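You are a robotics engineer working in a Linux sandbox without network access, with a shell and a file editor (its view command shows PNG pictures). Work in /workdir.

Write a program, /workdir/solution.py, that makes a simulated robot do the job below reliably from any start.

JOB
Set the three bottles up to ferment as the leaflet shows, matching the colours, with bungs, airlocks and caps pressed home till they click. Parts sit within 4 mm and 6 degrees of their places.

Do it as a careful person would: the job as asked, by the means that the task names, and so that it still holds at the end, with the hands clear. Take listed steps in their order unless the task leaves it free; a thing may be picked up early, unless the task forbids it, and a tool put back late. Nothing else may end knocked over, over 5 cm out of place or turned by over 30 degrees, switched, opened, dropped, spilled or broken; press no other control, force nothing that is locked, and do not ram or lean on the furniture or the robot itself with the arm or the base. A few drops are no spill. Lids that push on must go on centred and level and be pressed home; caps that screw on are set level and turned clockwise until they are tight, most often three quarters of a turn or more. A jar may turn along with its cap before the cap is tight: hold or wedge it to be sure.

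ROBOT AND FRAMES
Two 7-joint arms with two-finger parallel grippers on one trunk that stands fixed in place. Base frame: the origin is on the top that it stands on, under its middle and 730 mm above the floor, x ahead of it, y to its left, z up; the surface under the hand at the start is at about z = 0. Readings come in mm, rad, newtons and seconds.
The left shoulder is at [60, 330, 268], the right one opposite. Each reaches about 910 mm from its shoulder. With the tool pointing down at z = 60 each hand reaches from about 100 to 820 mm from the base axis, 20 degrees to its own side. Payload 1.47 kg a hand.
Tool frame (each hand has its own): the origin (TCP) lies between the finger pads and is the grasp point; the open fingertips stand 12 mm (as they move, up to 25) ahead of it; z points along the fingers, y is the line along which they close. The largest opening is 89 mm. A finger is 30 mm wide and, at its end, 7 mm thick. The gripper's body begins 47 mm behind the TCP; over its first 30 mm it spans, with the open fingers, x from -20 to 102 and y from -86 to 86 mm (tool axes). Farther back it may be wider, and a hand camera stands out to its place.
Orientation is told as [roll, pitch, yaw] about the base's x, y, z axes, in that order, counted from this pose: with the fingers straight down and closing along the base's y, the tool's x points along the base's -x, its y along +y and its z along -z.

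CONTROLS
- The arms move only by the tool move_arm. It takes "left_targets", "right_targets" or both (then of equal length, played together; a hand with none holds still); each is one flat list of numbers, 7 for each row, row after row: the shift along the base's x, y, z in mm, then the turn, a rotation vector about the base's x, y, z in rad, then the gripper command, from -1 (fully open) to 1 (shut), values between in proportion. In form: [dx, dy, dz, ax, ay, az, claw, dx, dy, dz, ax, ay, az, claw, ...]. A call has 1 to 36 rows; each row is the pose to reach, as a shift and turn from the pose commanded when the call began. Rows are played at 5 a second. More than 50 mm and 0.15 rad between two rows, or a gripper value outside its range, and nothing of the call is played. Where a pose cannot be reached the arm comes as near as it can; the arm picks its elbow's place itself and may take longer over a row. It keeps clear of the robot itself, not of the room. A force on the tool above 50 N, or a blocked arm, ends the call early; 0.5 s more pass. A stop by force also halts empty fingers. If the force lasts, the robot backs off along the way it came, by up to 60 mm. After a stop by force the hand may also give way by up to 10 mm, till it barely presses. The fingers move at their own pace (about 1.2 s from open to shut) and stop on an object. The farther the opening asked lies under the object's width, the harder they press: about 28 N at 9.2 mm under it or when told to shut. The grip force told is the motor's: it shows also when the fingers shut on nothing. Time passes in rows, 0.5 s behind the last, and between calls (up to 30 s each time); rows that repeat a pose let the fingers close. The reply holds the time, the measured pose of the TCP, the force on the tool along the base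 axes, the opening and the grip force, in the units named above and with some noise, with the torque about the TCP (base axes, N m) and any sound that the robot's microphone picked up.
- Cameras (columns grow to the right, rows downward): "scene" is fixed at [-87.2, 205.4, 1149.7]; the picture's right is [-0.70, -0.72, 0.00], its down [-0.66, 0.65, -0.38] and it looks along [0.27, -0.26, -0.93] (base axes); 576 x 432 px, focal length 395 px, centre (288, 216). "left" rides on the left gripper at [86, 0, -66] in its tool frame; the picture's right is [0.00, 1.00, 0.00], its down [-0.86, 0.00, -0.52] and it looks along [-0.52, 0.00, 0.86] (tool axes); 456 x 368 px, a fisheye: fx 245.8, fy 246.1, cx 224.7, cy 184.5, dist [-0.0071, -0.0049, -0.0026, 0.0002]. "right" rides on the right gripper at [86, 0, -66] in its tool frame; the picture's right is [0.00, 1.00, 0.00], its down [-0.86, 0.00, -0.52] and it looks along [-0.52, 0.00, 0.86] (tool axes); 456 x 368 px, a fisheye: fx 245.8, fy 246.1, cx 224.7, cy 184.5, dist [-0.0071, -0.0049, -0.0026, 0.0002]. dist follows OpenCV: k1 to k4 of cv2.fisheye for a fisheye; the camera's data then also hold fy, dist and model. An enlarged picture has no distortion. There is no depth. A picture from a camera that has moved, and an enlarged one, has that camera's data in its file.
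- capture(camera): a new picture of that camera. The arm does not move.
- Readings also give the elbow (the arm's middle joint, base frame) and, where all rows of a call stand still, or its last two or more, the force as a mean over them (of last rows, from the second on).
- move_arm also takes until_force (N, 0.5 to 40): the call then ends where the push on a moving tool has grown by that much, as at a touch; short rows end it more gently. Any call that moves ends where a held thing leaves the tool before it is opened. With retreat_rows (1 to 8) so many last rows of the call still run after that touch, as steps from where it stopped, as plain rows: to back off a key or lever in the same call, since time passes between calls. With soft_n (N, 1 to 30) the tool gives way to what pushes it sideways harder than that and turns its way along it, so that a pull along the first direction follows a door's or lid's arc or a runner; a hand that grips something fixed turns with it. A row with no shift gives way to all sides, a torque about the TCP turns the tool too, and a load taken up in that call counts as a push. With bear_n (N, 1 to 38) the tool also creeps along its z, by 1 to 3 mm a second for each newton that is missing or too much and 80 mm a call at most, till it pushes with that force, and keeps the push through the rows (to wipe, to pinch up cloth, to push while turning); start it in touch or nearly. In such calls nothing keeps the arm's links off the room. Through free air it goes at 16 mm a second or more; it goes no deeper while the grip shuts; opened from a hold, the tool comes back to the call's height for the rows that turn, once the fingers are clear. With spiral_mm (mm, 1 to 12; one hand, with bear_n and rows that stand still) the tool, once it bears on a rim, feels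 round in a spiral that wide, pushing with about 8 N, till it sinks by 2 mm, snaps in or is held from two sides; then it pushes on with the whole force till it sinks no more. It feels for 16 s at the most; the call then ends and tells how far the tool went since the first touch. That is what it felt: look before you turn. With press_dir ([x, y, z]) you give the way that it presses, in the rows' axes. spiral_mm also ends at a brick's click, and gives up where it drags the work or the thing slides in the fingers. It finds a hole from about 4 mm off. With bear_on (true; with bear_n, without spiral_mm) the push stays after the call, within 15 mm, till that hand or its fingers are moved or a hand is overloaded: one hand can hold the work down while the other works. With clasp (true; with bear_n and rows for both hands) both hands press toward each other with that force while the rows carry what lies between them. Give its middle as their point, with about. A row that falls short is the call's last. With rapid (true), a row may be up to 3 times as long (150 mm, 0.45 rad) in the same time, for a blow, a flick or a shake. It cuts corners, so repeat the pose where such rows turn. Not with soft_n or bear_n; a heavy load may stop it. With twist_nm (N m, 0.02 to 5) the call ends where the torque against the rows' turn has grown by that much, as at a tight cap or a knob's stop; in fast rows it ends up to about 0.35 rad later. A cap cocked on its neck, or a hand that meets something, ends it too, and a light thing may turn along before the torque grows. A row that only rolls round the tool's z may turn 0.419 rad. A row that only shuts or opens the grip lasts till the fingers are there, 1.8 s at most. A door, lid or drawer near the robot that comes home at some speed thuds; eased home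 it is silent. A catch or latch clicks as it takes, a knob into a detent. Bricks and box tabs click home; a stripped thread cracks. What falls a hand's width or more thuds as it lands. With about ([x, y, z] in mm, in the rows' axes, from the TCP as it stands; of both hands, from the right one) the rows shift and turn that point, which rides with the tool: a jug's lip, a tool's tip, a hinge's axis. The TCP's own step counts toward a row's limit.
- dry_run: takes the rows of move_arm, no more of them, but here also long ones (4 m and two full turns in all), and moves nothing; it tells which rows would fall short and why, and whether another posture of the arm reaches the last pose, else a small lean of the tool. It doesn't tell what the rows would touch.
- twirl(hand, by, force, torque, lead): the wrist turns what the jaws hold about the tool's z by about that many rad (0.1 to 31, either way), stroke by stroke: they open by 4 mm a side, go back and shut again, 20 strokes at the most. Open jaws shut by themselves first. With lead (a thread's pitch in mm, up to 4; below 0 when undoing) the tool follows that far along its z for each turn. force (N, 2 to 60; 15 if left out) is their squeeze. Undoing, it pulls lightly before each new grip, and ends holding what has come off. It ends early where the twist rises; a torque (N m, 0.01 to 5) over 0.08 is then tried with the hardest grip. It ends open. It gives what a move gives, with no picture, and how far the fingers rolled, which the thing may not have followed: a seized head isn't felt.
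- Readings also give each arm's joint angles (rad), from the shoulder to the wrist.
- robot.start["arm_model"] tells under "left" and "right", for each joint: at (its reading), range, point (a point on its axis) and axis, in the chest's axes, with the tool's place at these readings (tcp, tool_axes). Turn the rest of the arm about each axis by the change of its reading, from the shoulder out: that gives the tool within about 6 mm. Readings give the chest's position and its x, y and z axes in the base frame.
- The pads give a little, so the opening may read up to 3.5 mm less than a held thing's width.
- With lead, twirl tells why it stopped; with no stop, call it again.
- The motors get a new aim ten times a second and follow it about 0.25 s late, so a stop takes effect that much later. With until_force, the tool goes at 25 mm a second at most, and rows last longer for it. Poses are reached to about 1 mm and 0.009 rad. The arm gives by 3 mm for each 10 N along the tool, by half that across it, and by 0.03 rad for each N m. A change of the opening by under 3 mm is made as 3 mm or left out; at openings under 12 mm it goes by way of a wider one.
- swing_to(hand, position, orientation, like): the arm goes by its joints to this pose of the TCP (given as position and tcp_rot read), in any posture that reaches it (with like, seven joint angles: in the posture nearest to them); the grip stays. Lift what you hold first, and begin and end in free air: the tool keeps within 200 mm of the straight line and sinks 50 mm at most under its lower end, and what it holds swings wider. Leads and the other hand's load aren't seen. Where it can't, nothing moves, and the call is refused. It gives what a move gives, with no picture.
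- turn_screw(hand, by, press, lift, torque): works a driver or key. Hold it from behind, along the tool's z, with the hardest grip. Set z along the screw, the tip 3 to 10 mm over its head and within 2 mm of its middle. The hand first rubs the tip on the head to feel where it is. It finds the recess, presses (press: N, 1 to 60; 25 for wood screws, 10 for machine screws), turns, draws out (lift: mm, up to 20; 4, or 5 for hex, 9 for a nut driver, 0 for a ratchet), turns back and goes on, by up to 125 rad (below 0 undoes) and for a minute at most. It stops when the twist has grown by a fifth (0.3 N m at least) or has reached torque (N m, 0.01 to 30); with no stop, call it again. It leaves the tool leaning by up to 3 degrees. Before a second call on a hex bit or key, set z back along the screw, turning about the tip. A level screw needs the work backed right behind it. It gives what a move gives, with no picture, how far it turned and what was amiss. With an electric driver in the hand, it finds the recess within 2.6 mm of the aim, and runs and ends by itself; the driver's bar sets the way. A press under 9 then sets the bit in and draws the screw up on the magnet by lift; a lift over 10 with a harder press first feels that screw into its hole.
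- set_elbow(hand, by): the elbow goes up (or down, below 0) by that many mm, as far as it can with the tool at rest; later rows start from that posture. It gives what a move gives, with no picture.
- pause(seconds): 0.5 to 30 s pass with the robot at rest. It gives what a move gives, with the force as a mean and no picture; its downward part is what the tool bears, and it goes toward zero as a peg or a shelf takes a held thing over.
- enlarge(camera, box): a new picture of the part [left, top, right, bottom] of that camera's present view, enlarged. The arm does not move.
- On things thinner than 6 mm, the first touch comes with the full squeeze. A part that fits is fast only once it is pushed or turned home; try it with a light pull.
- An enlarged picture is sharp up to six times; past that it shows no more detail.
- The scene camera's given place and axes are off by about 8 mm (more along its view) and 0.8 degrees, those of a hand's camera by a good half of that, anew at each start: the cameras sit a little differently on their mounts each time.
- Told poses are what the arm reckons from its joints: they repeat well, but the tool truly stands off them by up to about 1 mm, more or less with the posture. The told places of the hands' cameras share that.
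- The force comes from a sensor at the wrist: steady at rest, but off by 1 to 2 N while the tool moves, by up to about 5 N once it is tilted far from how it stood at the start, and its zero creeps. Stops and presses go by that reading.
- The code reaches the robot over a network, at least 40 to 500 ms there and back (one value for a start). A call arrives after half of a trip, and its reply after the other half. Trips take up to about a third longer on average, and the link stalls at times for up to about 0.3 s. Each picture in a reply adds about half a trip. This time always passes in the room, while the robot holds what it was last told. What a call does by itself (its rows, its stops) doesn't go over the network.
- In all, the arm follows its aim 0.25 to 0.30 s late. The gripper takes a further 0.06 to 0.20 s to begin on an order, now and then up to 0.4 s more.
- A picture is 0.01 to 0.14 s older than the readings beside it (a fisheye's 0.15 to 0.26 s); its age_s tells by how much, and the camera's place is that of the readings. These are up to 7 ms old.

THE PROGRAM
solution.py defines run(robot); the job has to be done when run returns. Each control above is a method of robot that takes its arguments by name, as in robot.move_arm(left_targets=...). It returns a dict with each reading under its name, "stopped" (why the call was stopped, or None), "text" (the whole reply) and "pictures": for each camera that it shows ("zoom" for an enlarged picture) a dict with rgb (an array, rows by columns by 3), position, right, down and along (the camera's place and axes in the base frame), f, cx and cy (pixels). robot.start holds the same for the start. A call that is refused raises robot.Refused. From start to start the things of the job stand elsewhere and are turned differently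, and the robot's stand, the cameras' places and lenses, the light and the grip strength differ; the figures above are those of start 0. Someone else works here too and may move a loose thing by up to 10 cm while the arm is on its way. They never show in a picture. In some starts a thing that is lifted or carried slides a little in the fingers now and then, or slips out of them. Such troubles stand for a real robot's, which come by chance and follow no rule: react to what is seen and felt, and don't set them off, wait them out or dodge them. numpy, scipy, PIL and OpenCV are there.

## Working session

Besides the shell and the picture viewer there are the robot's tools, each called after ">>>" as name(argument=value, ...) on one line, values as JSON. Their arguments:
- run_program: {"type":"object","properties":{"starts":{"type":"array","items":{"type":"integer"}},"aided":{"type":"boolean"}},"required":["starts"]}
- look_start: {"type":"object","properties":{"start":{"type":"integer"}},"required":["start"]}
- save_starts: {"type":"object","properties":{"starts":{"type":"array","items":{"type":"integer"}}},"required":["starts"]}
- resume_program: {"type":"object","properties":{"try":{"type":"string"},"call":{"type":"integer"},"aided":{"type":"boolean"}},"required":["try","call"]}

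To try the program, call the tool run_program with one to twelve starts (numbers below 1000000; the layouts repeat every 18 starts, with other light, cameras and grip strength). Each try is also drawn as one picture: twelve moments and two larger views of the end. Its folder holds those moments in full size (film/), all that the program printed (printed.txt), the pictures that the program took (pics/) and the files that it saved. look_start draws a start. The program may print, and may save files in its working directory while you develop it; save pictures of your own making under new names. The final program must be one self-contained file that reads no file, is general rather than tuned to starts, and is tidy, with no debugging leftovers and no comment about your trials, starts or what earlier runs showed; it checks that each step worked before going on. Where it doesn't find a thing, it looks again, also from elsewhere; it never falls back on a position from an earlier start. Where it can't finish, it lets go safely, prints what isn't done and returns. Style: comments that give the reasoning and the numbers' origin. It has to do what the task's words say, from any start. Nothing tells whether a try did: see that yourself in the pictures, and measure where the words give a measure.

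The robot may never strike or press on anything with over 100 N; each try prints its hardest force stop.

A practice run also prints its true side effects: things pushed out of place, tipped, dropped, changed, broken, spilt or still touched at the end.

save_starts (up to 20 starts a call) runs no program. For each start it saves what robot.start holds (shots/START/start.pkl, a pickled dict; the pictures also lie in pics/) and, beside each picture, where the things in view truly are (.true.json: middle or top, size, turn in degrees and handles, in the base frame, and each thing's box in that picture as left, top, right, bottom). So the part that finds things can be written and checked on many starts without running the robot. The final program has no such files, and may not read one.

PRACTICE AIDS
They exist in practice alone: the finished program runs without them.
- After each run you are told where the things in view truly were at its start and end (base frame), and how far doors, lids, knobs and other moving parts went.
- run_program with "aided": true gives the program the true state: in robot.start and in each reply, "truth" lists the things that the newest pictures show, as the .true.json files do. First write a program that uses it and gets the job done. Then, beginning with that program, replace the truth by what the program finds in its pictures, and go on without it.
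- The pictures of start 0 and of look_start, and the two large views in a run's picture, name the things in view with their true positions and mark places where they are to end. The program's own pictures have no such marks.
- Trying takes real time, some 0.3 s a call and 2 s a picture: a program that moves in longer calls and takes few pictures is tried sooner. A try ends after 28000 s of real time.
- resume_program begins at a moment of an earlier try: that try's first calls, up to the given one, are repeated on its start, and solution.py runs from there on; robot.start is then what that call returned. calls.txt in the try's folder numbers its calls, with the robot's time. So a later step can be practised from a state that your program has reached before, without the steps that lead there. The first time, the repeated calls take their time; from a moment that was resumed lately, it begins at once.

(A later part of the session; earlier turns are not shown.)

```bash
cd /workdir/runs/017_start1 && awk '/next_move/{c++} c==4' log.txt | cut -c1-250
```

```text
[164] == next_move 1s left yellow bung [279.9 -86.5  14.7] -> 1 [390.7 100.3 170. ] cost 2.5 head/tilt [array([0., 0.]), array([0., 0.])] contact 22 hc 0.0
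[165] L move [0. 0. 0.] rot 0.0 uf=None t=212.4 at [390.8 205.3 255.5] w=42.9 g=0.0 F=[-0.2, -0.2, -0.3]  
[166] L swing to [390.8 205.5 330. ] t=213.6 at [390.1 205.5 330.3] w=42.9 g=0.2 F=[0.0, 0.0, -0.4]  
[167] L swing to [279.9 -86.5 122. ] t=215.5 at [279.3 -87.  121.9] w=42.9 g=0.0 F=[0.0, 0.0, 0.4]  
[168] L move [0. 0. 0.] rot 0.0 uf=None t=216.3 at [280.  -86.3 121.4] w=42.9 g=0.0 F=[0.1, 0.1, 0.3]  
[169]   FIT review yellow bung sup 0.96 d=[ 0.1  1.6 -0.1] dang=0.0 o=[280.  -84.9  -0.4] tilt=0.0 | vs yellow bung [ 1.   1.1 -0.4] tilt 0
[169]   FIT review cap sup 0.96 d=[-0.5  0.2 -0.2] dang=0.0 o=[ 225.  -227.7   -0.2] tilt=0.0 | vs dust cap [ 1.   0.3 -0.7] tilt 0
[170] L move [  0.1   1.6 -54.4] rot 0.0 uf=None t=218.0 at [279.6 -84.8  67.5] w=42.9 g=0.1 F=[0.1, 0.1, 0.1]  
[171]   FIT fetch yellow bung sup 0.97 d=[-0.1 -0.2 -0.1] dang=0.0 o=[279.9 -85.1  -0.5] tilt=0.0 | vs yellow bung [ 0.9  0.9 -0.5] tilt 0
[172] L move [ -0.1  -0.2 -27.6] rot 0.0 uf=6 t=219.9 at [279.6 -84.9  39.9] w=42.9 g=0.1 F=[-0.1, 0.1, 0.2]  
[173] L move [0. 0. 0.] rot 0.0 uf=None t=221.9 at [279.7 -85.2  40.3] w=30.7 g=23.9 F=[0.3, 0.2, 0.5]  
[174] L move [ 0.  0. 82.] rot 0.0 uf=None t=223.8 at [279.9 -84.7 122.2] w=30.7 g=23.9 F=[0.2, 0.0, -0.4]  
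[174] == fetch 9s True
[175] L swing to [280.1 -85.3 330. ] t=225.4 at [280.1 -84.7 329.8] w=30.7 g=24.5 F=[0.2, 0.0, -0.3]  
[176] L swing to [390.7 100.3 267. ] t=227.6 at [390.7  99.1 266.7] w=30.7 g=24.5 F=[0.4, 0.0, 0.3]  
[177] L move [0. 0. 0.] rot 0.0 uf=None t=229.2 at [390.7 100.7 266.4] w=30.7 g=24.5 F=[0.2, 0.0, 0.0]  
[178]   FIT measure_load yellow bung sup 0.74 d=[-1.3 -0.2 -1. ] dang=1.4 o=[389.2 100.5 224.6] tilt=1.4 | vs yellow bung [-0.4 -0.5 -1.4] tilt 0
[178]   FIT measure_seat cider bottle sup 0.82 d=[ 1.5 -0.1 -0.1] dang=0.0 o=[392.2 100.2  17.9] tilt=0.0 | vs cider bottle [ 2.2  0.2 -0.1] tilt 0
[179] L move [  1.9  -0.3 -44.6] rot 1.4 uf=None t=231.0 at [392.3 100.3 222.2] w=33.7 g=28.2 F=[0.4, 0.3, -0.2]  
[180]   FIT measure_load yellow bung sup 0.91 d=[0.5 0.4 0.5] dang=1.5 o=[392.6 100.4 180.8] tilt=1.3 | vs yellow bung [-0.7  0.4 -1.2] tilt 1
[180]   FIT measure_seat cider bottle sup 0.81 d=[-1.3  0.1  0.3] dang=0.0 o=[390.8 100.2  18.3] tilt=0.0 | vs cider bottle [0.8 0.2 0.3] tilt 0
[181] L move [-0.9 -0.2 -8.8] rot 1.3 uf=None t=232.2 at [391.8 100.  213.2] w=34.0 g=28.2 F=[-0.1, 0.0, 0.2]  
[182] L move [-0.6  0.1  0.2] rot 0.0 uf=None t=233.2 at [391.6 100.1 214.3] w=34.0 g=28.0 F=[-0.1, 0.0, 0.0]  
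[183] L move [  0.    0.  -21.9] rot 0.0 uf=5 t=235.5 at [390.9  99.8 195.6] w=34.0 g=28.2 F=[-1.1, 0.6, 0.9] STOP stopped in row 8 (left hand): the force on the tool changed by as much as was asked; the commanded pose now li 
[183] == insert 11s None
[184] L move [0. 0. 0.] rot 0.0 uf=None t=236.8 at [390.9  99.8 195.5] w=42.9 g=0.1 F=[-0.1, 0.1, 0.1]  
[185] L move [ 0.   0.  71.4] rot 0.0 uf=None t=238.4 at [390.5 100.  267.2] w=42.9 g=0.0 F=[-0.1, 0.2, -0.2]  
[186] L move [0. 0. 0.] rot 0.0 uf=None t=239.9 at [390.5  99.9 267.1] w=13.9 g=0.0 F=[-0.2, 0.1, -0.2]  
[187] L move [ -0.1   0.4 -51. ] rot 0.2 uf=None t=241.2 at [390.1 100.4 215.7] w=13.9 g=0.0 F=[-0.2, 0.3, 0.1]  
[188] L move [  0.   0. -40.] rot 0.0 uf=22 t=243.6 at [392.1  99.9 210.8] w=13.9 g=0.0 F=[0.4, 0.2, 0.2] STOP stopped in row 9 (left hand): the force on the tool changed by as much as was asked; the commanded pose now li 
[189] L move [-1.3  0.3  5.2] rot 0.2 uf=None t=244.4 at [389.6 100.9 215.6] w=13.9 g=0.1 F=[0.0, -0.1, 0.0]  
[190] L move [  0.   0. -40.] rot 0.0 uf=36 t=247.5 at [393.4  98.5 209.8] w=13.9 g=0.1 F=[-0.1, 0.1, 0.0] STOP stopped in row 13 (left hand): the force on the tool changed by as much as was asked; the commanded pose now l HEARD snap
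[191] L move [ 0.   0.  57.2] rot 0.0 uf=None t=249.2 at [393.4  98.5 267.8] w=13.9 g=0.1 F=[-0.1, -0.2, 0.1]  
[191] == press 8s None
```

```bash
cd /workdir && wc -l src/*.py && ls runs
```

```text
   94 src/a_base.py
  189 src/b_things.py
  251 src/c_view.py
  266 src/d_arm.py
  151 src/e_world.py
  257 src/f_find.py
  333 src/g_plan.py
  168 src/h_look.py
  232 src/i_job.py
 1941 total
002_start0
003_start0
004_start0
005_start0
006_start0
007_start0
008_start10
009_start0
009_start10
010_start0
011_start0
012_start0
013_start0
014_start100
015_start108
015_start109
015_start110
015_start111
015_start112
015_start113
015_start114
015_start115
015_start116
016_start117
016_start119
016_start120
016_start121
016_start122
016_start123
016_start124
016_start125
017_start1
```

```bash
cd /workdir && cat src/a_base.py src/b_things.py
```

```text
"""Set three bottles up to ferment, in the leaflet's order.

The hand cameras survey the top and are calibrated on the tray's rings. Every part is a
solid of revolution, so it is found by its colour in several views and then measured by
fitting its outline. Each part is picked with a grasp that a clearance model allows,
measured again in the fingers together with its seat, lowered till it touches, and, if it
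is a push fit, pressed with the fingertips till it clicks.

Lengths are in mm, forces in N, angles in rad unless degrees are named. Sizes of things
were measured in enlarged pictures; sizes of the hand come from its description and from
pictures that one hand took of the other.
"""
from dataclasses import dataclass, field, replace
from functools import lru_cache
from itertools import permutations, product

import cv2
import numpy as np
from scipy.spatial.transform import Rotation

UP = np.array([0.0, 0.0, 1.0])
DEGREE = np.pi / 180


class Mishap(Exception):
    """A step did not work; the top has to be looked at again before going on."""


# ---------------------------------------------------------------------------- geometry

def length(v):
    return np.sqrt(np.einsum("...i,...i", v, v))


def unit(v):
    return v / np.maximum(length(v), 1e-9)[..., None]


def wrap(angle):
    return (angle + np.pi) % (2 * np.pi) - np.pi


def turn(vector):
    """The rotation matrix of a rotation vector."""
    return Rotation.from_rotvec(vector).as_matrix()


def turn_between(a, b):
    """The rotation vector that takes the axes a to the axes b."""
    return Rotation.from_matrix(b @ np.swapaxes(a, -1, -2)).as_rotvec()


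def angle_between(a, b):
    return np.arccos(np.clip(np.sum(a * b, axis=-1), -1, 1))


def level(heading):
    """The level unit vector with this heading."""
    return np.stack([np.cos(heading), np.sin(heading), np.zeros_like(heading)], -1)


def heading_of(v):
    return np.arctan2(v[..., 1], v[..., 0])


def axes_round(axis):
    """Some right-handed axes, as columns, whose z is the given axis."""
    x = unit(np.cross(axis, UP if abs(axis[2]) < 0.9 else [0.0, 1.0, 0.0]))
    return np.column_stack([x, np.cross(axis, x), axis])


def tool_axes(heading, tilt):
    """Tool axes, as columns, with the fingers closing along a level line.

    The camera sits on the side that heading names. With tilt 0 the fingers point down;
    above 0 they lean toward that side, which lifts the camera.
    """
    heading, tilt = np.broadcast_arrays(np.asarray(heading, float), np.asarray(tilt, float))
    side, cos, sin = level(heading), np.cos(tilt)[..., None], np.sin(tilt)[..., None]
    x, z = side * cos + UP * sin, side * sin - UP * cos
    return np.stack([x, np.cross(z, x), z], -1)


def heading_and_tilt(axes):
    """The inverse of tool_axes."""
    heading = heading_of(axes[..., 1]) + np.pi / 2
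    return wrap(heading), np.arctan2(np.sum(axes[..., 2] * level(heading), -1), -axes[..., 2, 2])


def grid(*values):
    """All combinations of the values, one flat array for each."""
    return [a.ravel() for a in np.meshgrid(*values, indexing="ij")]


# ---------------------------------------------------------------------------- the things

class Shape:
    """A solid of revolution round z, given by its profile of (radius, height) corners."""

    def __init__(self, *corners):
        self.profile = np.array(corners, float)
        self.radius, self.length = self.profile.max(0)
        self.sides = np.roll(self.profile, -1, 0) - self.profile
        self.normals = unit(self.sides[:, ::-1] * [1, -1])
        # A raster of the section, four cells a mm and shrunk by one, tells what is inside.
        raster = np.zeros((int(self.length * 4) + 17, int(self.radius * 4) + 9), np.uint8)
        cv2.fillPoly(raster, [np.int32((self.profile + [0, 2]) * 64)], 1, shift=4)
        self.raster = cv2.erode(raster, np.ones((3, 3), np.uint8))

    def contains(self, points):
        rows, columns = self.raster.shape
        row = np.clip(np.round((points[..., 2] + 2) * 4), 0, rows - 1)
        column = np.minimum(np.round(np.hypot(points[..., 0], points[..., 1]) * 4), columns - 1)
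        return self.raster[row.astype(int), column.astype(int)] > 0

    def outline(self, eye, gap=1.5):
        """Points and normals of the outline that is seen from the eye, in the shape's frame."""
        out, bearing = np.hypot(*eye[:2]), heading_of(eye)
        found = []  # rows of radius, height, angle, radial normal, axial normal
        for i, (corner, side, normal) in enumerate(zip(self.profile, self.sides, self.normals)):
            if corner[0] > 0:  # a corner shows where just one of its two faces is in view
                angle = np.linspace(0, 2 * np.pi, int(6.3 * corner[0] / gap) + 4, endpoint=False)
                sight = np.column_stack([out * np.cos(angle - bearing), 0 * angle + eye[2]])
                before, after = (sight - corner) @ self.normals[i - 1], (sight - corner) @ normal
                shown = before * after < 0
                mixed = np.outer(abs(after), self.normals[i - 1]) + np.outer(abs(before), normal)
                found.append(np.column_stack([np.tile(corner, (len(angle), 1)), angle,
                                              unit(mixed)])[shown])
            if abs(normal[0]) > 1e-6 and corner[0] + side[0] / 2 > 0:  # a flank turns away
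                cos = (corner[0] - normal[1] * (eye[2] - corner[1]) / normal[0]) / (out + 1e-6)
                if abs(cos) < 1:
                    seen_length = np.linalg.norm(side) * out / np.hypot(out, eye[2] - corner[1])
                    count = int(seen_length / gap) + 1
                    share, sign = grid((np.arange(count) + 0.5) / count, [-1, 1])
                    found.append(np.column_stack([corner + np.outer(share, side),
                                                  bearing + sign * np.arccos(cos),
                                                  np.tile(normal, (2 * count, 1))]))
        radius, height, angle, radial, axial = np.vstack(found).T
        points = level(angle) * radius[:, None] + np.outer(height, UP)
        normals = level(angle) * radial[:, None] + np.outer(axial, UP)
        size = np.hypot(2 * self.radius, self.length)
        rays = points[:, None] + unit(eye - points)[:, None] * np.arange(-size, size, 2)[:, None]
        free = ~self.contains(rays).any(1)
        return points[free], normals[free]


class Panel:
    """A flat rectangle that reaches along z from the middle of its bottom edge."""

    def __init__(self, width, height):
        self.radius, self.length = width / 2, height

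    def outline(self, eye, gap):
        x = np.arange(-self.radius, self.radius, 3 * gap)
        z, side = grid(np.arange(0, self.length, 3 * gap), [-1, 1])
        normals = np.vstack([np.outer(0 * x - 1, UP), np.outer(side, [1, 0, 0])])
        return np.column_stack([np.append(x, side * self.radius), np.zeros(len(normals)),
                                np.append(0 * x, z)]), normals


def turned(*corners):
    """A solid shape from its outer corners, bottom first."""
    return Shape((0, corners[0][1]), *corners, (0, corners[-1][1]))


@dataclass(eq=False)
class Kind:
    name: str
    family: str
    shape: Shape
    cue: str           # its colour
    rim: str           # what marks its outline: its colour, "white" or "glass" (any edge)
    drums: tuple       # (radius, from, to) of cylinders that enclose it
    showy: tuple = ()  # the stretch of its axis that has the colour
    grips: tuple = ()  # (radius, height, how far the fingertips reach past), the best first


def bottle_kind(wine, neck):
    # The glass is frosted, so the wine's colour shows best round its surface.
    shape = turned((31, 0), (31, 95), (26.7, 111), (neck, 128), (neck, 150))
    return Kind(f"{wine} bottle", "bottle", shape, wine, "glass",
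                ((31, 0, 113), (26, 113, 125), (neck, 125, 150)), (74, 98), ((neck, 141, 9),))


def bung_kind(colour, head):
    shape = turned((head - 4.5, 0), (head - 3.2, 5), (head - 3.2, 14), (head, 14), (head, 30))
    return Kind(f"{colour} bung", "bung", shape, colour, colour,
                ((head - 3.2, 0, 14), (head, 14, 30)), (0, 30), ((head, 22, 6),))


# The leaflet's colours, from the tray's left end to its right.
COLOURS = ("purple", "yellow", "green")
BOTTLES = [bottle_kind("plum", 19), bottle_kind("cider", 16.7), bottle_kind("gooseberry", 14.8)]
BUNGS = [bung_kind("purple", 19), bung_kind("yellow", 17), bung_kind("green", 15)]
AIRLOCK = Kind("airlock", "airlock",
               turned((2.6, 0), (4.3, 3), (4.3, 22), (12, 22), (16, 26), (16, 77)),
               "white", "white", ((4.3, 0, 22), (16, 22, 77)), (22, 77),
               (*((16, height, 7) for height in (60, 50, 69, 40, 32)), (4.3, 5, 5)))
FLOAT = Kind("float", "float", turned((11, 0), (11, 47)), "blue", "blue", ((11, 0, 47),), (0, 47),
             ((11, 42, 5), (11, 24, 6), (11, 8, 6)))
CAP = Kind("cap", "cap", turned((19.3, 0), (19.3, 15)), "red", "red", ((19.3, 0, 15),), (0, 15),
           ((19.3, 8, 5),))
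THERMOMETER = Kind("thermometer", "thermometer",
                   turned((3, 0), (5, 3), (5, 125), (7, 125), (7, 143)), "white", "glass",
                   ((5, 0, 125), (7, 125, 143)), (30, 121), ((7, 135, 7), (5, 95, 3)))
RINGS = [Kind(f"{colour} ring", "ring",
              Shape((32.1, 0), (37.9, 0), (37.9, 25), (35.1, 25), (32.1, 22)), colour, colour,
              ((37.9, 0, 25),)) for colour in COLOURS]
# Only the socket's top face shines; its side looks like the wood.
SOCKET = Kind("socket", "socket", Shape((7.4, 0), (10.6, 0), (10.6, 0.2), (7.4, 0.2)),
              "yellow", "glass", ((10.6, -34, 0),))
LEAFLET = Kind("leaflet", "leaflet", Panel(420, 297), "white", "white", ((210, 0, 297),))

TRAY_TOP = 18.0
RING_PITCH = 105.0
SOCKET_TOP = 52.0


@dataclass
class Seat:
    """Heights of a part's bottom end on its way into its place."""
    entry: float    # where it would stand on the rim, if it missed the hole
    release: float  # where it is let go
    home: float
    tolerance: float  # how far off the middle its chamfers still lead it in
    clicks: bool = False


# A push fit rests 1 to 2 mm over its home. The fingers cannot follow a float into the
# airlock, so it sinks the last 15 mm by itself.
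SEATS = {"bottle": Seat(43, 18, 18, 3), "bung": Seat(168, 155, 154, 1.5, True),
         "airlock": Seat(184, 163, 162, 2.5, True), "float": Seat(239, 204, 189, 2),
         "cap": Seat(239, 232, 230, 1, True), "thermometer": Seat(SOCKET_TOP, 18, 18, 2)}


@dataclass(eq=False)
class Part:
    """A thing of some kind: the middle of its bottom end, and its axis toward the top end."""
    kind: Kind
    origin: np.ndarray
    axis: np.ndarray = field(default_factory=UP.copy)
    vetted: bool = False  # it is known not to be in the way of the steps before its own
    detours: int = 0      # how often it has been moved aside
    pressed: bool = False  # it has clicked

    def at(self, height):
        return self.origin + self.axis * height

    @property
    def middle(self):
        return self.at(self.kind.shape.length / 2)

    @property
    def heights(self):
        """Those of its lowest and its highest point."""
        spread = np.sqrt(max(0, 1 - self.axis[2] ** 2))
        ends = [self.at(height)[2] + side * radius * spread for radius, *span in self.kind.drums
                for height in span for side in (-1, 1)]
        return min(ends), max(ends)

    def moved(self, shift=(0, 0, 0), twist=(0, 0, 0)):
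        """The same thing shifted, and turned round its middle."""
        axis = turn(twist) @ self.axis
        origin = self.middle + shift - axis * self.kind.shape.length / 2
        return replace(self, origin=origin, axis=axis)

    def into(self, position, axes):
        """The same thing as told in a tool's frame."""
        return replace(self, origin=(self.origin - position) @ axes, axis=self.axis @ axes)

    def out_of(self, position, axes):
        """The inverse of into."""
        return replace(self, origin=position + axes @ self.origin, axis=axes @ self.axis)

    def balls(self, margin):
        """Balls round its drums, for a thing that is carried."""
        out = []
        for radius, low, high in self.kind.drums:
            inset = min(radius * 0.6, (high - low) / 2)
            out += balls_on_line(self.at(low + inset), self.at(high - inset), radius, margin)
        return np.array(out)
```

```bash
cd /workdir && cat src/i_job.py; cat tail_dev.py
```

```text
# ---------------------------------------------------------------------------- the job

SQUEEZE = 9.5  # an opening this far under a part's width gives the full grip
# Where to try, in tolerances of the seat, once a part has come down on the rim.
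OFFSETS = [np.zeros(3)] * 2 + [level(k * 2.4) * (1 + k // 5) for k in range(10)]


class Job(Surveyor):
    def __init__(self, robot):
        super().__init__(robot)
        self.current = None  # the move that is under way

    def approach(self, arm, stance):
        self.travel(self.other(arm), self.other(arm).parked)
        self.travel(arm, stance.posture)
        arm.way_out = arm.position[2]

    def rise(self, arm):
        """Leave a place straight upward."""
        if arm.way_out is not None:
            arm.move(np.append(arm.position[:2], max(arm.way_out, arm.position[2])), step=25, hold=2)
        arm.way_out = None

    def grips(self, arm, width):
        """Whether the pads are on something this wide; they give by up to 3.5."""
        return -5 < arm.opening - width < 3 and arm.reading("grasp_force") > 8

    def check_grip(self, move):
        if not self.grips(move.arm, move.pick.hold.width):
            move.arm.load = None
            raise Mishap(f"the {move.part.kind.name} is not in the fingers")

    def fetch(self, move):
        """Look at a part from above and from near, grip it, and lift it."""
        arm, part, stance, hold = move.arm, move.part, move.pick, move.pick.hold
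        arm.set_opening(hold.width + 2 * GAP)
        self.approach(arm, stance)
        views = [self.capture(arm)]
        self.review(views[0])
        position, axes = stance.pose_at(part)
        hover = UP * min(part.heights[1] + 38 - position[2], stance.rise)
        arm.move(position + hover, axes, hold=2)
        views.append(self.enlarge(arm, corners_round([part], 10)))
        if not confirm(part, [self.screened(view, part) for view in views], (4, 2, 1)):
            raise Mishap(f"the {part.kind.name} is not where it was")
        position, axes = stance.pose_at(part)
        if hand_room(position[None], axes[None], hold.width, self.obstacles(arm, part)).min() < -1:
            self.rise(arm)
            return False
        if length((position - arm.position)[:2]) > 1.5:
            arm.move(position + hover, axes)
        if arm.move(position, axes, until_force=6):
            if arm.position[2] > position[2] + 2.5:
                raise Mishap(f"the fingers met something beside the {part.kind.name}")
            arm.move(arm.position + UP * 2)
        arm.set_opening(max(hold.width - SQUEEZE, 0))
        self.check_grip(move)
        off = part.into(*arm.measured()).at(hold.contact) - hold.part.at(hold.contact)
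        arm.load = hold.part.moved(off * [1, 0, 1])  # the pads have centred it between them
        self.scene.loose.remove(part)
        self.rise(arm)
        self.check_grip(move)
        if part.kind is AIRLOCK:  # it is clear, and shows best now, against the dark top
            self.measure_load(move, self.enlarge(arm, corners_round([arm.carried()], 10)))
        return True

    def measure_load(self, move, view):
        """It can slide and turn between the pads, but not move across them."""
        arm = move.arm
        view.screen([])
        position, axes = arm.measured()
        load, support = fit(arm.carried(), [view], (3, 0.7, 3), (0.01, 0.08, 0.01), (5, 3, 1.5, 0.8),
                            axes=axes)
        if support > 0.4:
            arm.load = load.into(position, axes)
        return support

    def bring(self, arm, target, **manner):
        """Move so that the load takes the target's pose, by what the joints measure now."""
        position, axes = arm.measured()
        load = arm.carried()
        twist = np.cross(load.axis, target.axis)
        twist = turn(twist * (length(twist) > 0.012))  # less than that is the joints' play
        shift = target.origin - position - twist @ (load.origin - position)
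        return arm.move(arm.position + shift, twist @ arm.axes, **manner)

    def measure_seat(self, move, i, views):
        """Take a picture of the load together with its seat, so that the camera's errors cancel."""
        arm, seat = move.arm, self.scene.seat_of(i)
        self.check_grip(move)
        load, rim = arm.carried(), np.append(seat.origin[:2], SEATS[move.part.kind.family].entry)
        reach = min(seat.kind.shape.radius, 38 if seat.kind in RINGS else 20) + 8
        around = level(np.arange(8) * np.pi / 4) * reach
        view = self.enlarge(arm, np.vstack([rim + around, rim + around - UP * 15,
                                            corners_round([load], 5)]))
        self.measure_load(move, view)
        views.append(self.screened(view, seat, arm.carried()))
        found, support = fit(seat, views[-2:], (2, 2, 0.7), 0, (4, 2, 1))
        if support > 0.3:
            seat.origin = np.append(found.origin[:2], seat.origin[2])
        return support

    def insert(self, move, i):
        """Lower the load into its seat. If it stops on the rim, lift it and try a little aside."""
        arm, kind, views = move.arm, move.part.kind, []
        seat = SEATS[kind.family]
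        self.approach(arm, move.place)
        if self.measure_seat(move, i, views) < 0.3:
            raise Mishap(f"the {self.scene.seat_of(i).kind.name} is not where it was")
        for offset in OFFSETS:
            self.bring(arm, self.scene.target(kind, i, seat.entry + 12), step=20, hold=2)
            self.measure_seat(move, i, views)
            target = self.scene.target(kind, i, seat.entry + 4).moved(offset * seat.tolerance)
            for _ in range(3):
                self.bring(arm, target, hold=1)
                if length((arm.carried().origin - target.origin)[:2]) < 0.3 * seat.tolerance:
                    break
            self.check_grip(move)
            self.link.sounds.clear()
            bottom = seat.release - (0 if kind is FLOAT else 4)
            for force in (5, 12):  # a touch first; more only for a part that is in and rubs
                arm.move(arm.position - UP * (arm.carried().origin[2] - bottom), step=3,
                         until_force=force)
                depth = seat.entry - arm.carried().origin[2]
                if depth > seat.entry - seat.release - 3.2:
                    return
                if depth < 4:
                    break
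            self.check_grip(move)
        raise Mishap(f"the {kind.name} does not go into its place")

    def let_go(self, move):
        move.arm.load = None
        move.arm.set_opening(move.pick.hold.width + 2 * GAP)
        self.rise(move.arm)

    def set_down(self, move, stance, target):
        """Put the load on the top, or back where it was."""
        arm = move.arm
        self.approach(arm, stance)
        self.check_grip(move)
        self.measure_load(move, self.enlarge(arm, corners_round([arm.carried()], 10)))
        self.bring(arm, target.moved(UP * 35), step=20)
        self.bring(arm, target.moved(-UP * 4), step=4, until_force=4)
        rest = arm.carried()
        self.let_go(move)
        self.scene.loose.append(replace(rest, detours=move.part.detours + 1, vetted=True))

    def press(self, part):
        """Press a push fit home with the fingertips: a grip would slide at 24 N."""
        opening = 14  # the tips then span the hole of a bung and the mouth of an airlock
        top = part.kind.shape.length
        hold = Hold(Part(part.kind, UP * (fingertip(opening) + top), -UP), top, 0, opening, 0)
        options = []
        for arm in self.arms:
            others = [other for other in self.scene.parts() if other is not part]
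            found = stances(arm, part, [hold], self.scene.obstacles(arm, others), part.heights[1] + 45)
            idle = np.abs(arm.posture - arm.parked).max() < 0.1
            options += [(stance.cost + 2 * idle, arm, stance) for stance in found.values()]
        if not options:
            raise Mishap(f"no hand can press the {part.kind.name}")
        _, arm, stance = min(options, key=lambda option: option[0])
        arm.set_opening(opening)
        self.approach(arm, stance)
        position, axes = stance.pose_at(part)
        # They click at 5 to 35 N. The arm gives 1 mm for 1.7 N, so 34 mm is way enough.
        for force in (22, 36, 40):
            arm.move(position + UP * 6, axes, step=25)
            self.link.sounds.clear()
            arm.move(position - UP * 34, step=2.5, until_force=force)
            if self.link.clicked():
                part.pressed = True
                break
        self.rise(arm)
        if not part.pressed:
            raise Mishap(f"the {part.kind.name} did not click")
        part.origin[2] = SEATS[part.kind.family].home

    def step(self):
        """Make one move, or press one part."""
        for part in sum(self.scene.stacks, []):
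            if SEATS[part.kind.family].clicks and not part.pressed:
                return self.press(part)
        move, i = self.scene.next_move()
        self.current = move
        if not self.fetch(move):
            return
        kind = move.part.kind
        if i is None:
            self.set_down(move, move.place, move.target)
            print(f"moved the {kind.name} to a handier place")
            return
        self.insert(move, i)
        seat = SEATS[kind.family]
        placed = self.scene.target(kind, i, seat.release if seat.clicks else seat.home)
        placed.pressed = self.link.clicked()
        self.scene.stacks[i].append(placed)
        self.let_go(move)
        print(f"put the {kind.name} in its place")

    def done(self):
        return self.scene is not None and not self.scene.undone()

    def recover(self):
        """Get the hands free and out from between the things."""
        for arm in self.arms:
            holds = arm.load is not None and self.grips(arm, self.current.pick.hold.width)
            if not holds:
                arm.load = None
                if arm.reading("grasp_force") > 8:
                    arm.set_opening(min(arm.opening + 2 * GAP, FULL_OPENING))
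            self.rise(arm)
            if holds:
                self.set_down(self.current, self.current.pick, self.current.part)
            arm.set_opening(FULL_OPENING)


def run(robot):
    job, stale, mishaps = Job(robot), True, 0
    while not job.done() and mishaps < 6:
        try:
            if stale:
                job.recover()
                job.survey(mishaps % 3 - 1 if mishaps else 0)
                stale = False
            job.step()
        except Mishap as mishap:
            print(f"{mishap}; looking again")
            stale, mishaps = True, mishaps + 1
    job.recover()
    for arm in job.arms:
        job.travel(arm, arm.parked)
import pickle, time, sys, traceback, os
np.set_printoptions(suppress=True, precision=1, linewidth=200)
_run = run
def run(robot):
    global fit
    log = open('log.txt', 'w', buffering=1); os.makedirs('ov', exist_ok=True)
    T = dict(n=0, truth=[], t0=time.time(), k=0)
    def L(*a): print(f"[{T['n']}]", *a, file=log)
    call = Link.call
    def c(self, control, **a):
        T['n'] += 1
        try: r = call(self, control, **a)
        except Mishap as e: L('REFUSED', control, e); raise
        if r.get('truth'): T['truth'] = r['truth']
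        if control in ('move_arm', 'swing_to'):
            h = a.get('hand') or ('left' if 'left_targets' in a else 'right')
            what = f"swing to {np.array(a['position'])}" if control == 'swing_to' else f"move {np.array(a[h+'_targets'][-7:-4])} rot {np.degrees(np.linalg.norm(a[h+'_targets'][-4:-1])):.1f} uf={a.get('until_force')}"
            L(h[0].upper(), what, f"t={r['t']} at {np.array(r[h+'_position'])} w={r[h+'_width']} g={r[h+'_grasp_force']} F={r[h+'_wrist_force']}", 'STOP ' + str(r['stopped'])[:110] if r['stopped'] else '', 'HEARD ' + str(r['heard']) if r.get('heard') else '')
        return r
    Link.call = c
    vi = View.__init__
    def v(self, picture, arm, b=None): vi(self, picture, arm, b); self.picture = picture
    View.__init__ = v
    _fit = fit
    def f(part, views, *a, **k):
        out, sup = _fit(part, views, *a, **k)
        who = sys._getframe(1).f_code.co_name
        if who == 'confirm': who = sys._getframe(2).f_code.co_name
        if who in ('fetch', 'measure_load', 'measure_seat', 'review') or who.startswith('check'):
            tr = ''
            if T['truth']:
                x = min(T['truth'], key=lambda x: np.linalg.norm(out.middle - x['centre'])); tr = f"| vs {x['name']} {out.middle - x['centre']} tilt {x['tilt']}"
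            L('  FIT', who, part.kind.name, f"sup {sup:.2f} d={out.middle - part.middle} dang={np.degrees(angle_between(out.axis, part.axis)):.1f} o={out.origin} tilt={np.degrees(angle_between(out.axis, UP)):.1f}", tr)
            if who != 'review' or sup < 0.45:
                w = views[-1]; T['k'] += 1; im = w.rgb[..., ::-1].copy()
                A = axes_round(out.axis); P, _ = out.kind.shape.outline((w.eye - out.origin) @ A, 1.5); P = out.origin + P @ A.T; U = w.project(P)
                for u, s in zip(U, w.shows(P, U)): cv2.circle(im, (int(u[0] + .5), int(u[1] + .5)), 0, (255, 255, 0) if s else (0, 0, 255), -1)
                name = f"ov/{T['n']:03d}_{who[-6:]}_{part.kind.family}"
                cv2.imwrite(name + '.jpg', im)
                pickle.dump(dict(views=[(x.picture, x.depth, x.arm.mount, x.arm.grey) for x in views], part=(part.kind.name, part.origin, part.axis), out=(out.origin, out.axis), a=a, k=k, truth=T['truth']), open(name + '.pkl', 'wb'))
        return out, sup
    fit = f
    def wrap_method(cls, name, show):
        m = getattr(cls, name)
        def g(self, *a, **k):
            t = time.time()
            try: r = m(self, *a, **k)
            except Mishap as e: L('MISHAP in', name, e); raise
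            L('==', name, f'{time.time() - t:.0f}s', show(self, a, r)); return r
        setattr(cls, name, g)
    def say(s, a, r):
        m, i = r; t = [np.degrees(heading_and_tilt(st.pose_at(p)[1])).round() for p, st in ((m.part, m.pick), (m.target, m.place))]
        return f"{m.arm.name} {m.part.kind.name} {m.part.middle} -> {i} {m.target.middle} cost {m.cost:.1f} head/tilt {t} contact {m.pick.hold.contact} hc {m.pick.hold.cost}"
    wrap_method(Scene, 'next_move', say)
    wrap_method(Job, 'survey', lambda s, a, r: ' '.join(f"{p.kind.name}{p.middle}/{np.degrees(angle_between(p.axis, UP)):.0f}" for p in s.scene.loose) + f" mounts {[x.mount * [1, 1, 1, 57.3, 57.3, 57.3] for x in s.arms]}")
    for n in ('fetch', 'insert', 'press', 'set_down'): wrap_method(Job, n, lambda s, a, r: r)
    try: _run(robot)
    except Exception: traceback.print_exc(file=log); raise
    finally: L('END real', round(time.time() - T['t0']))
```

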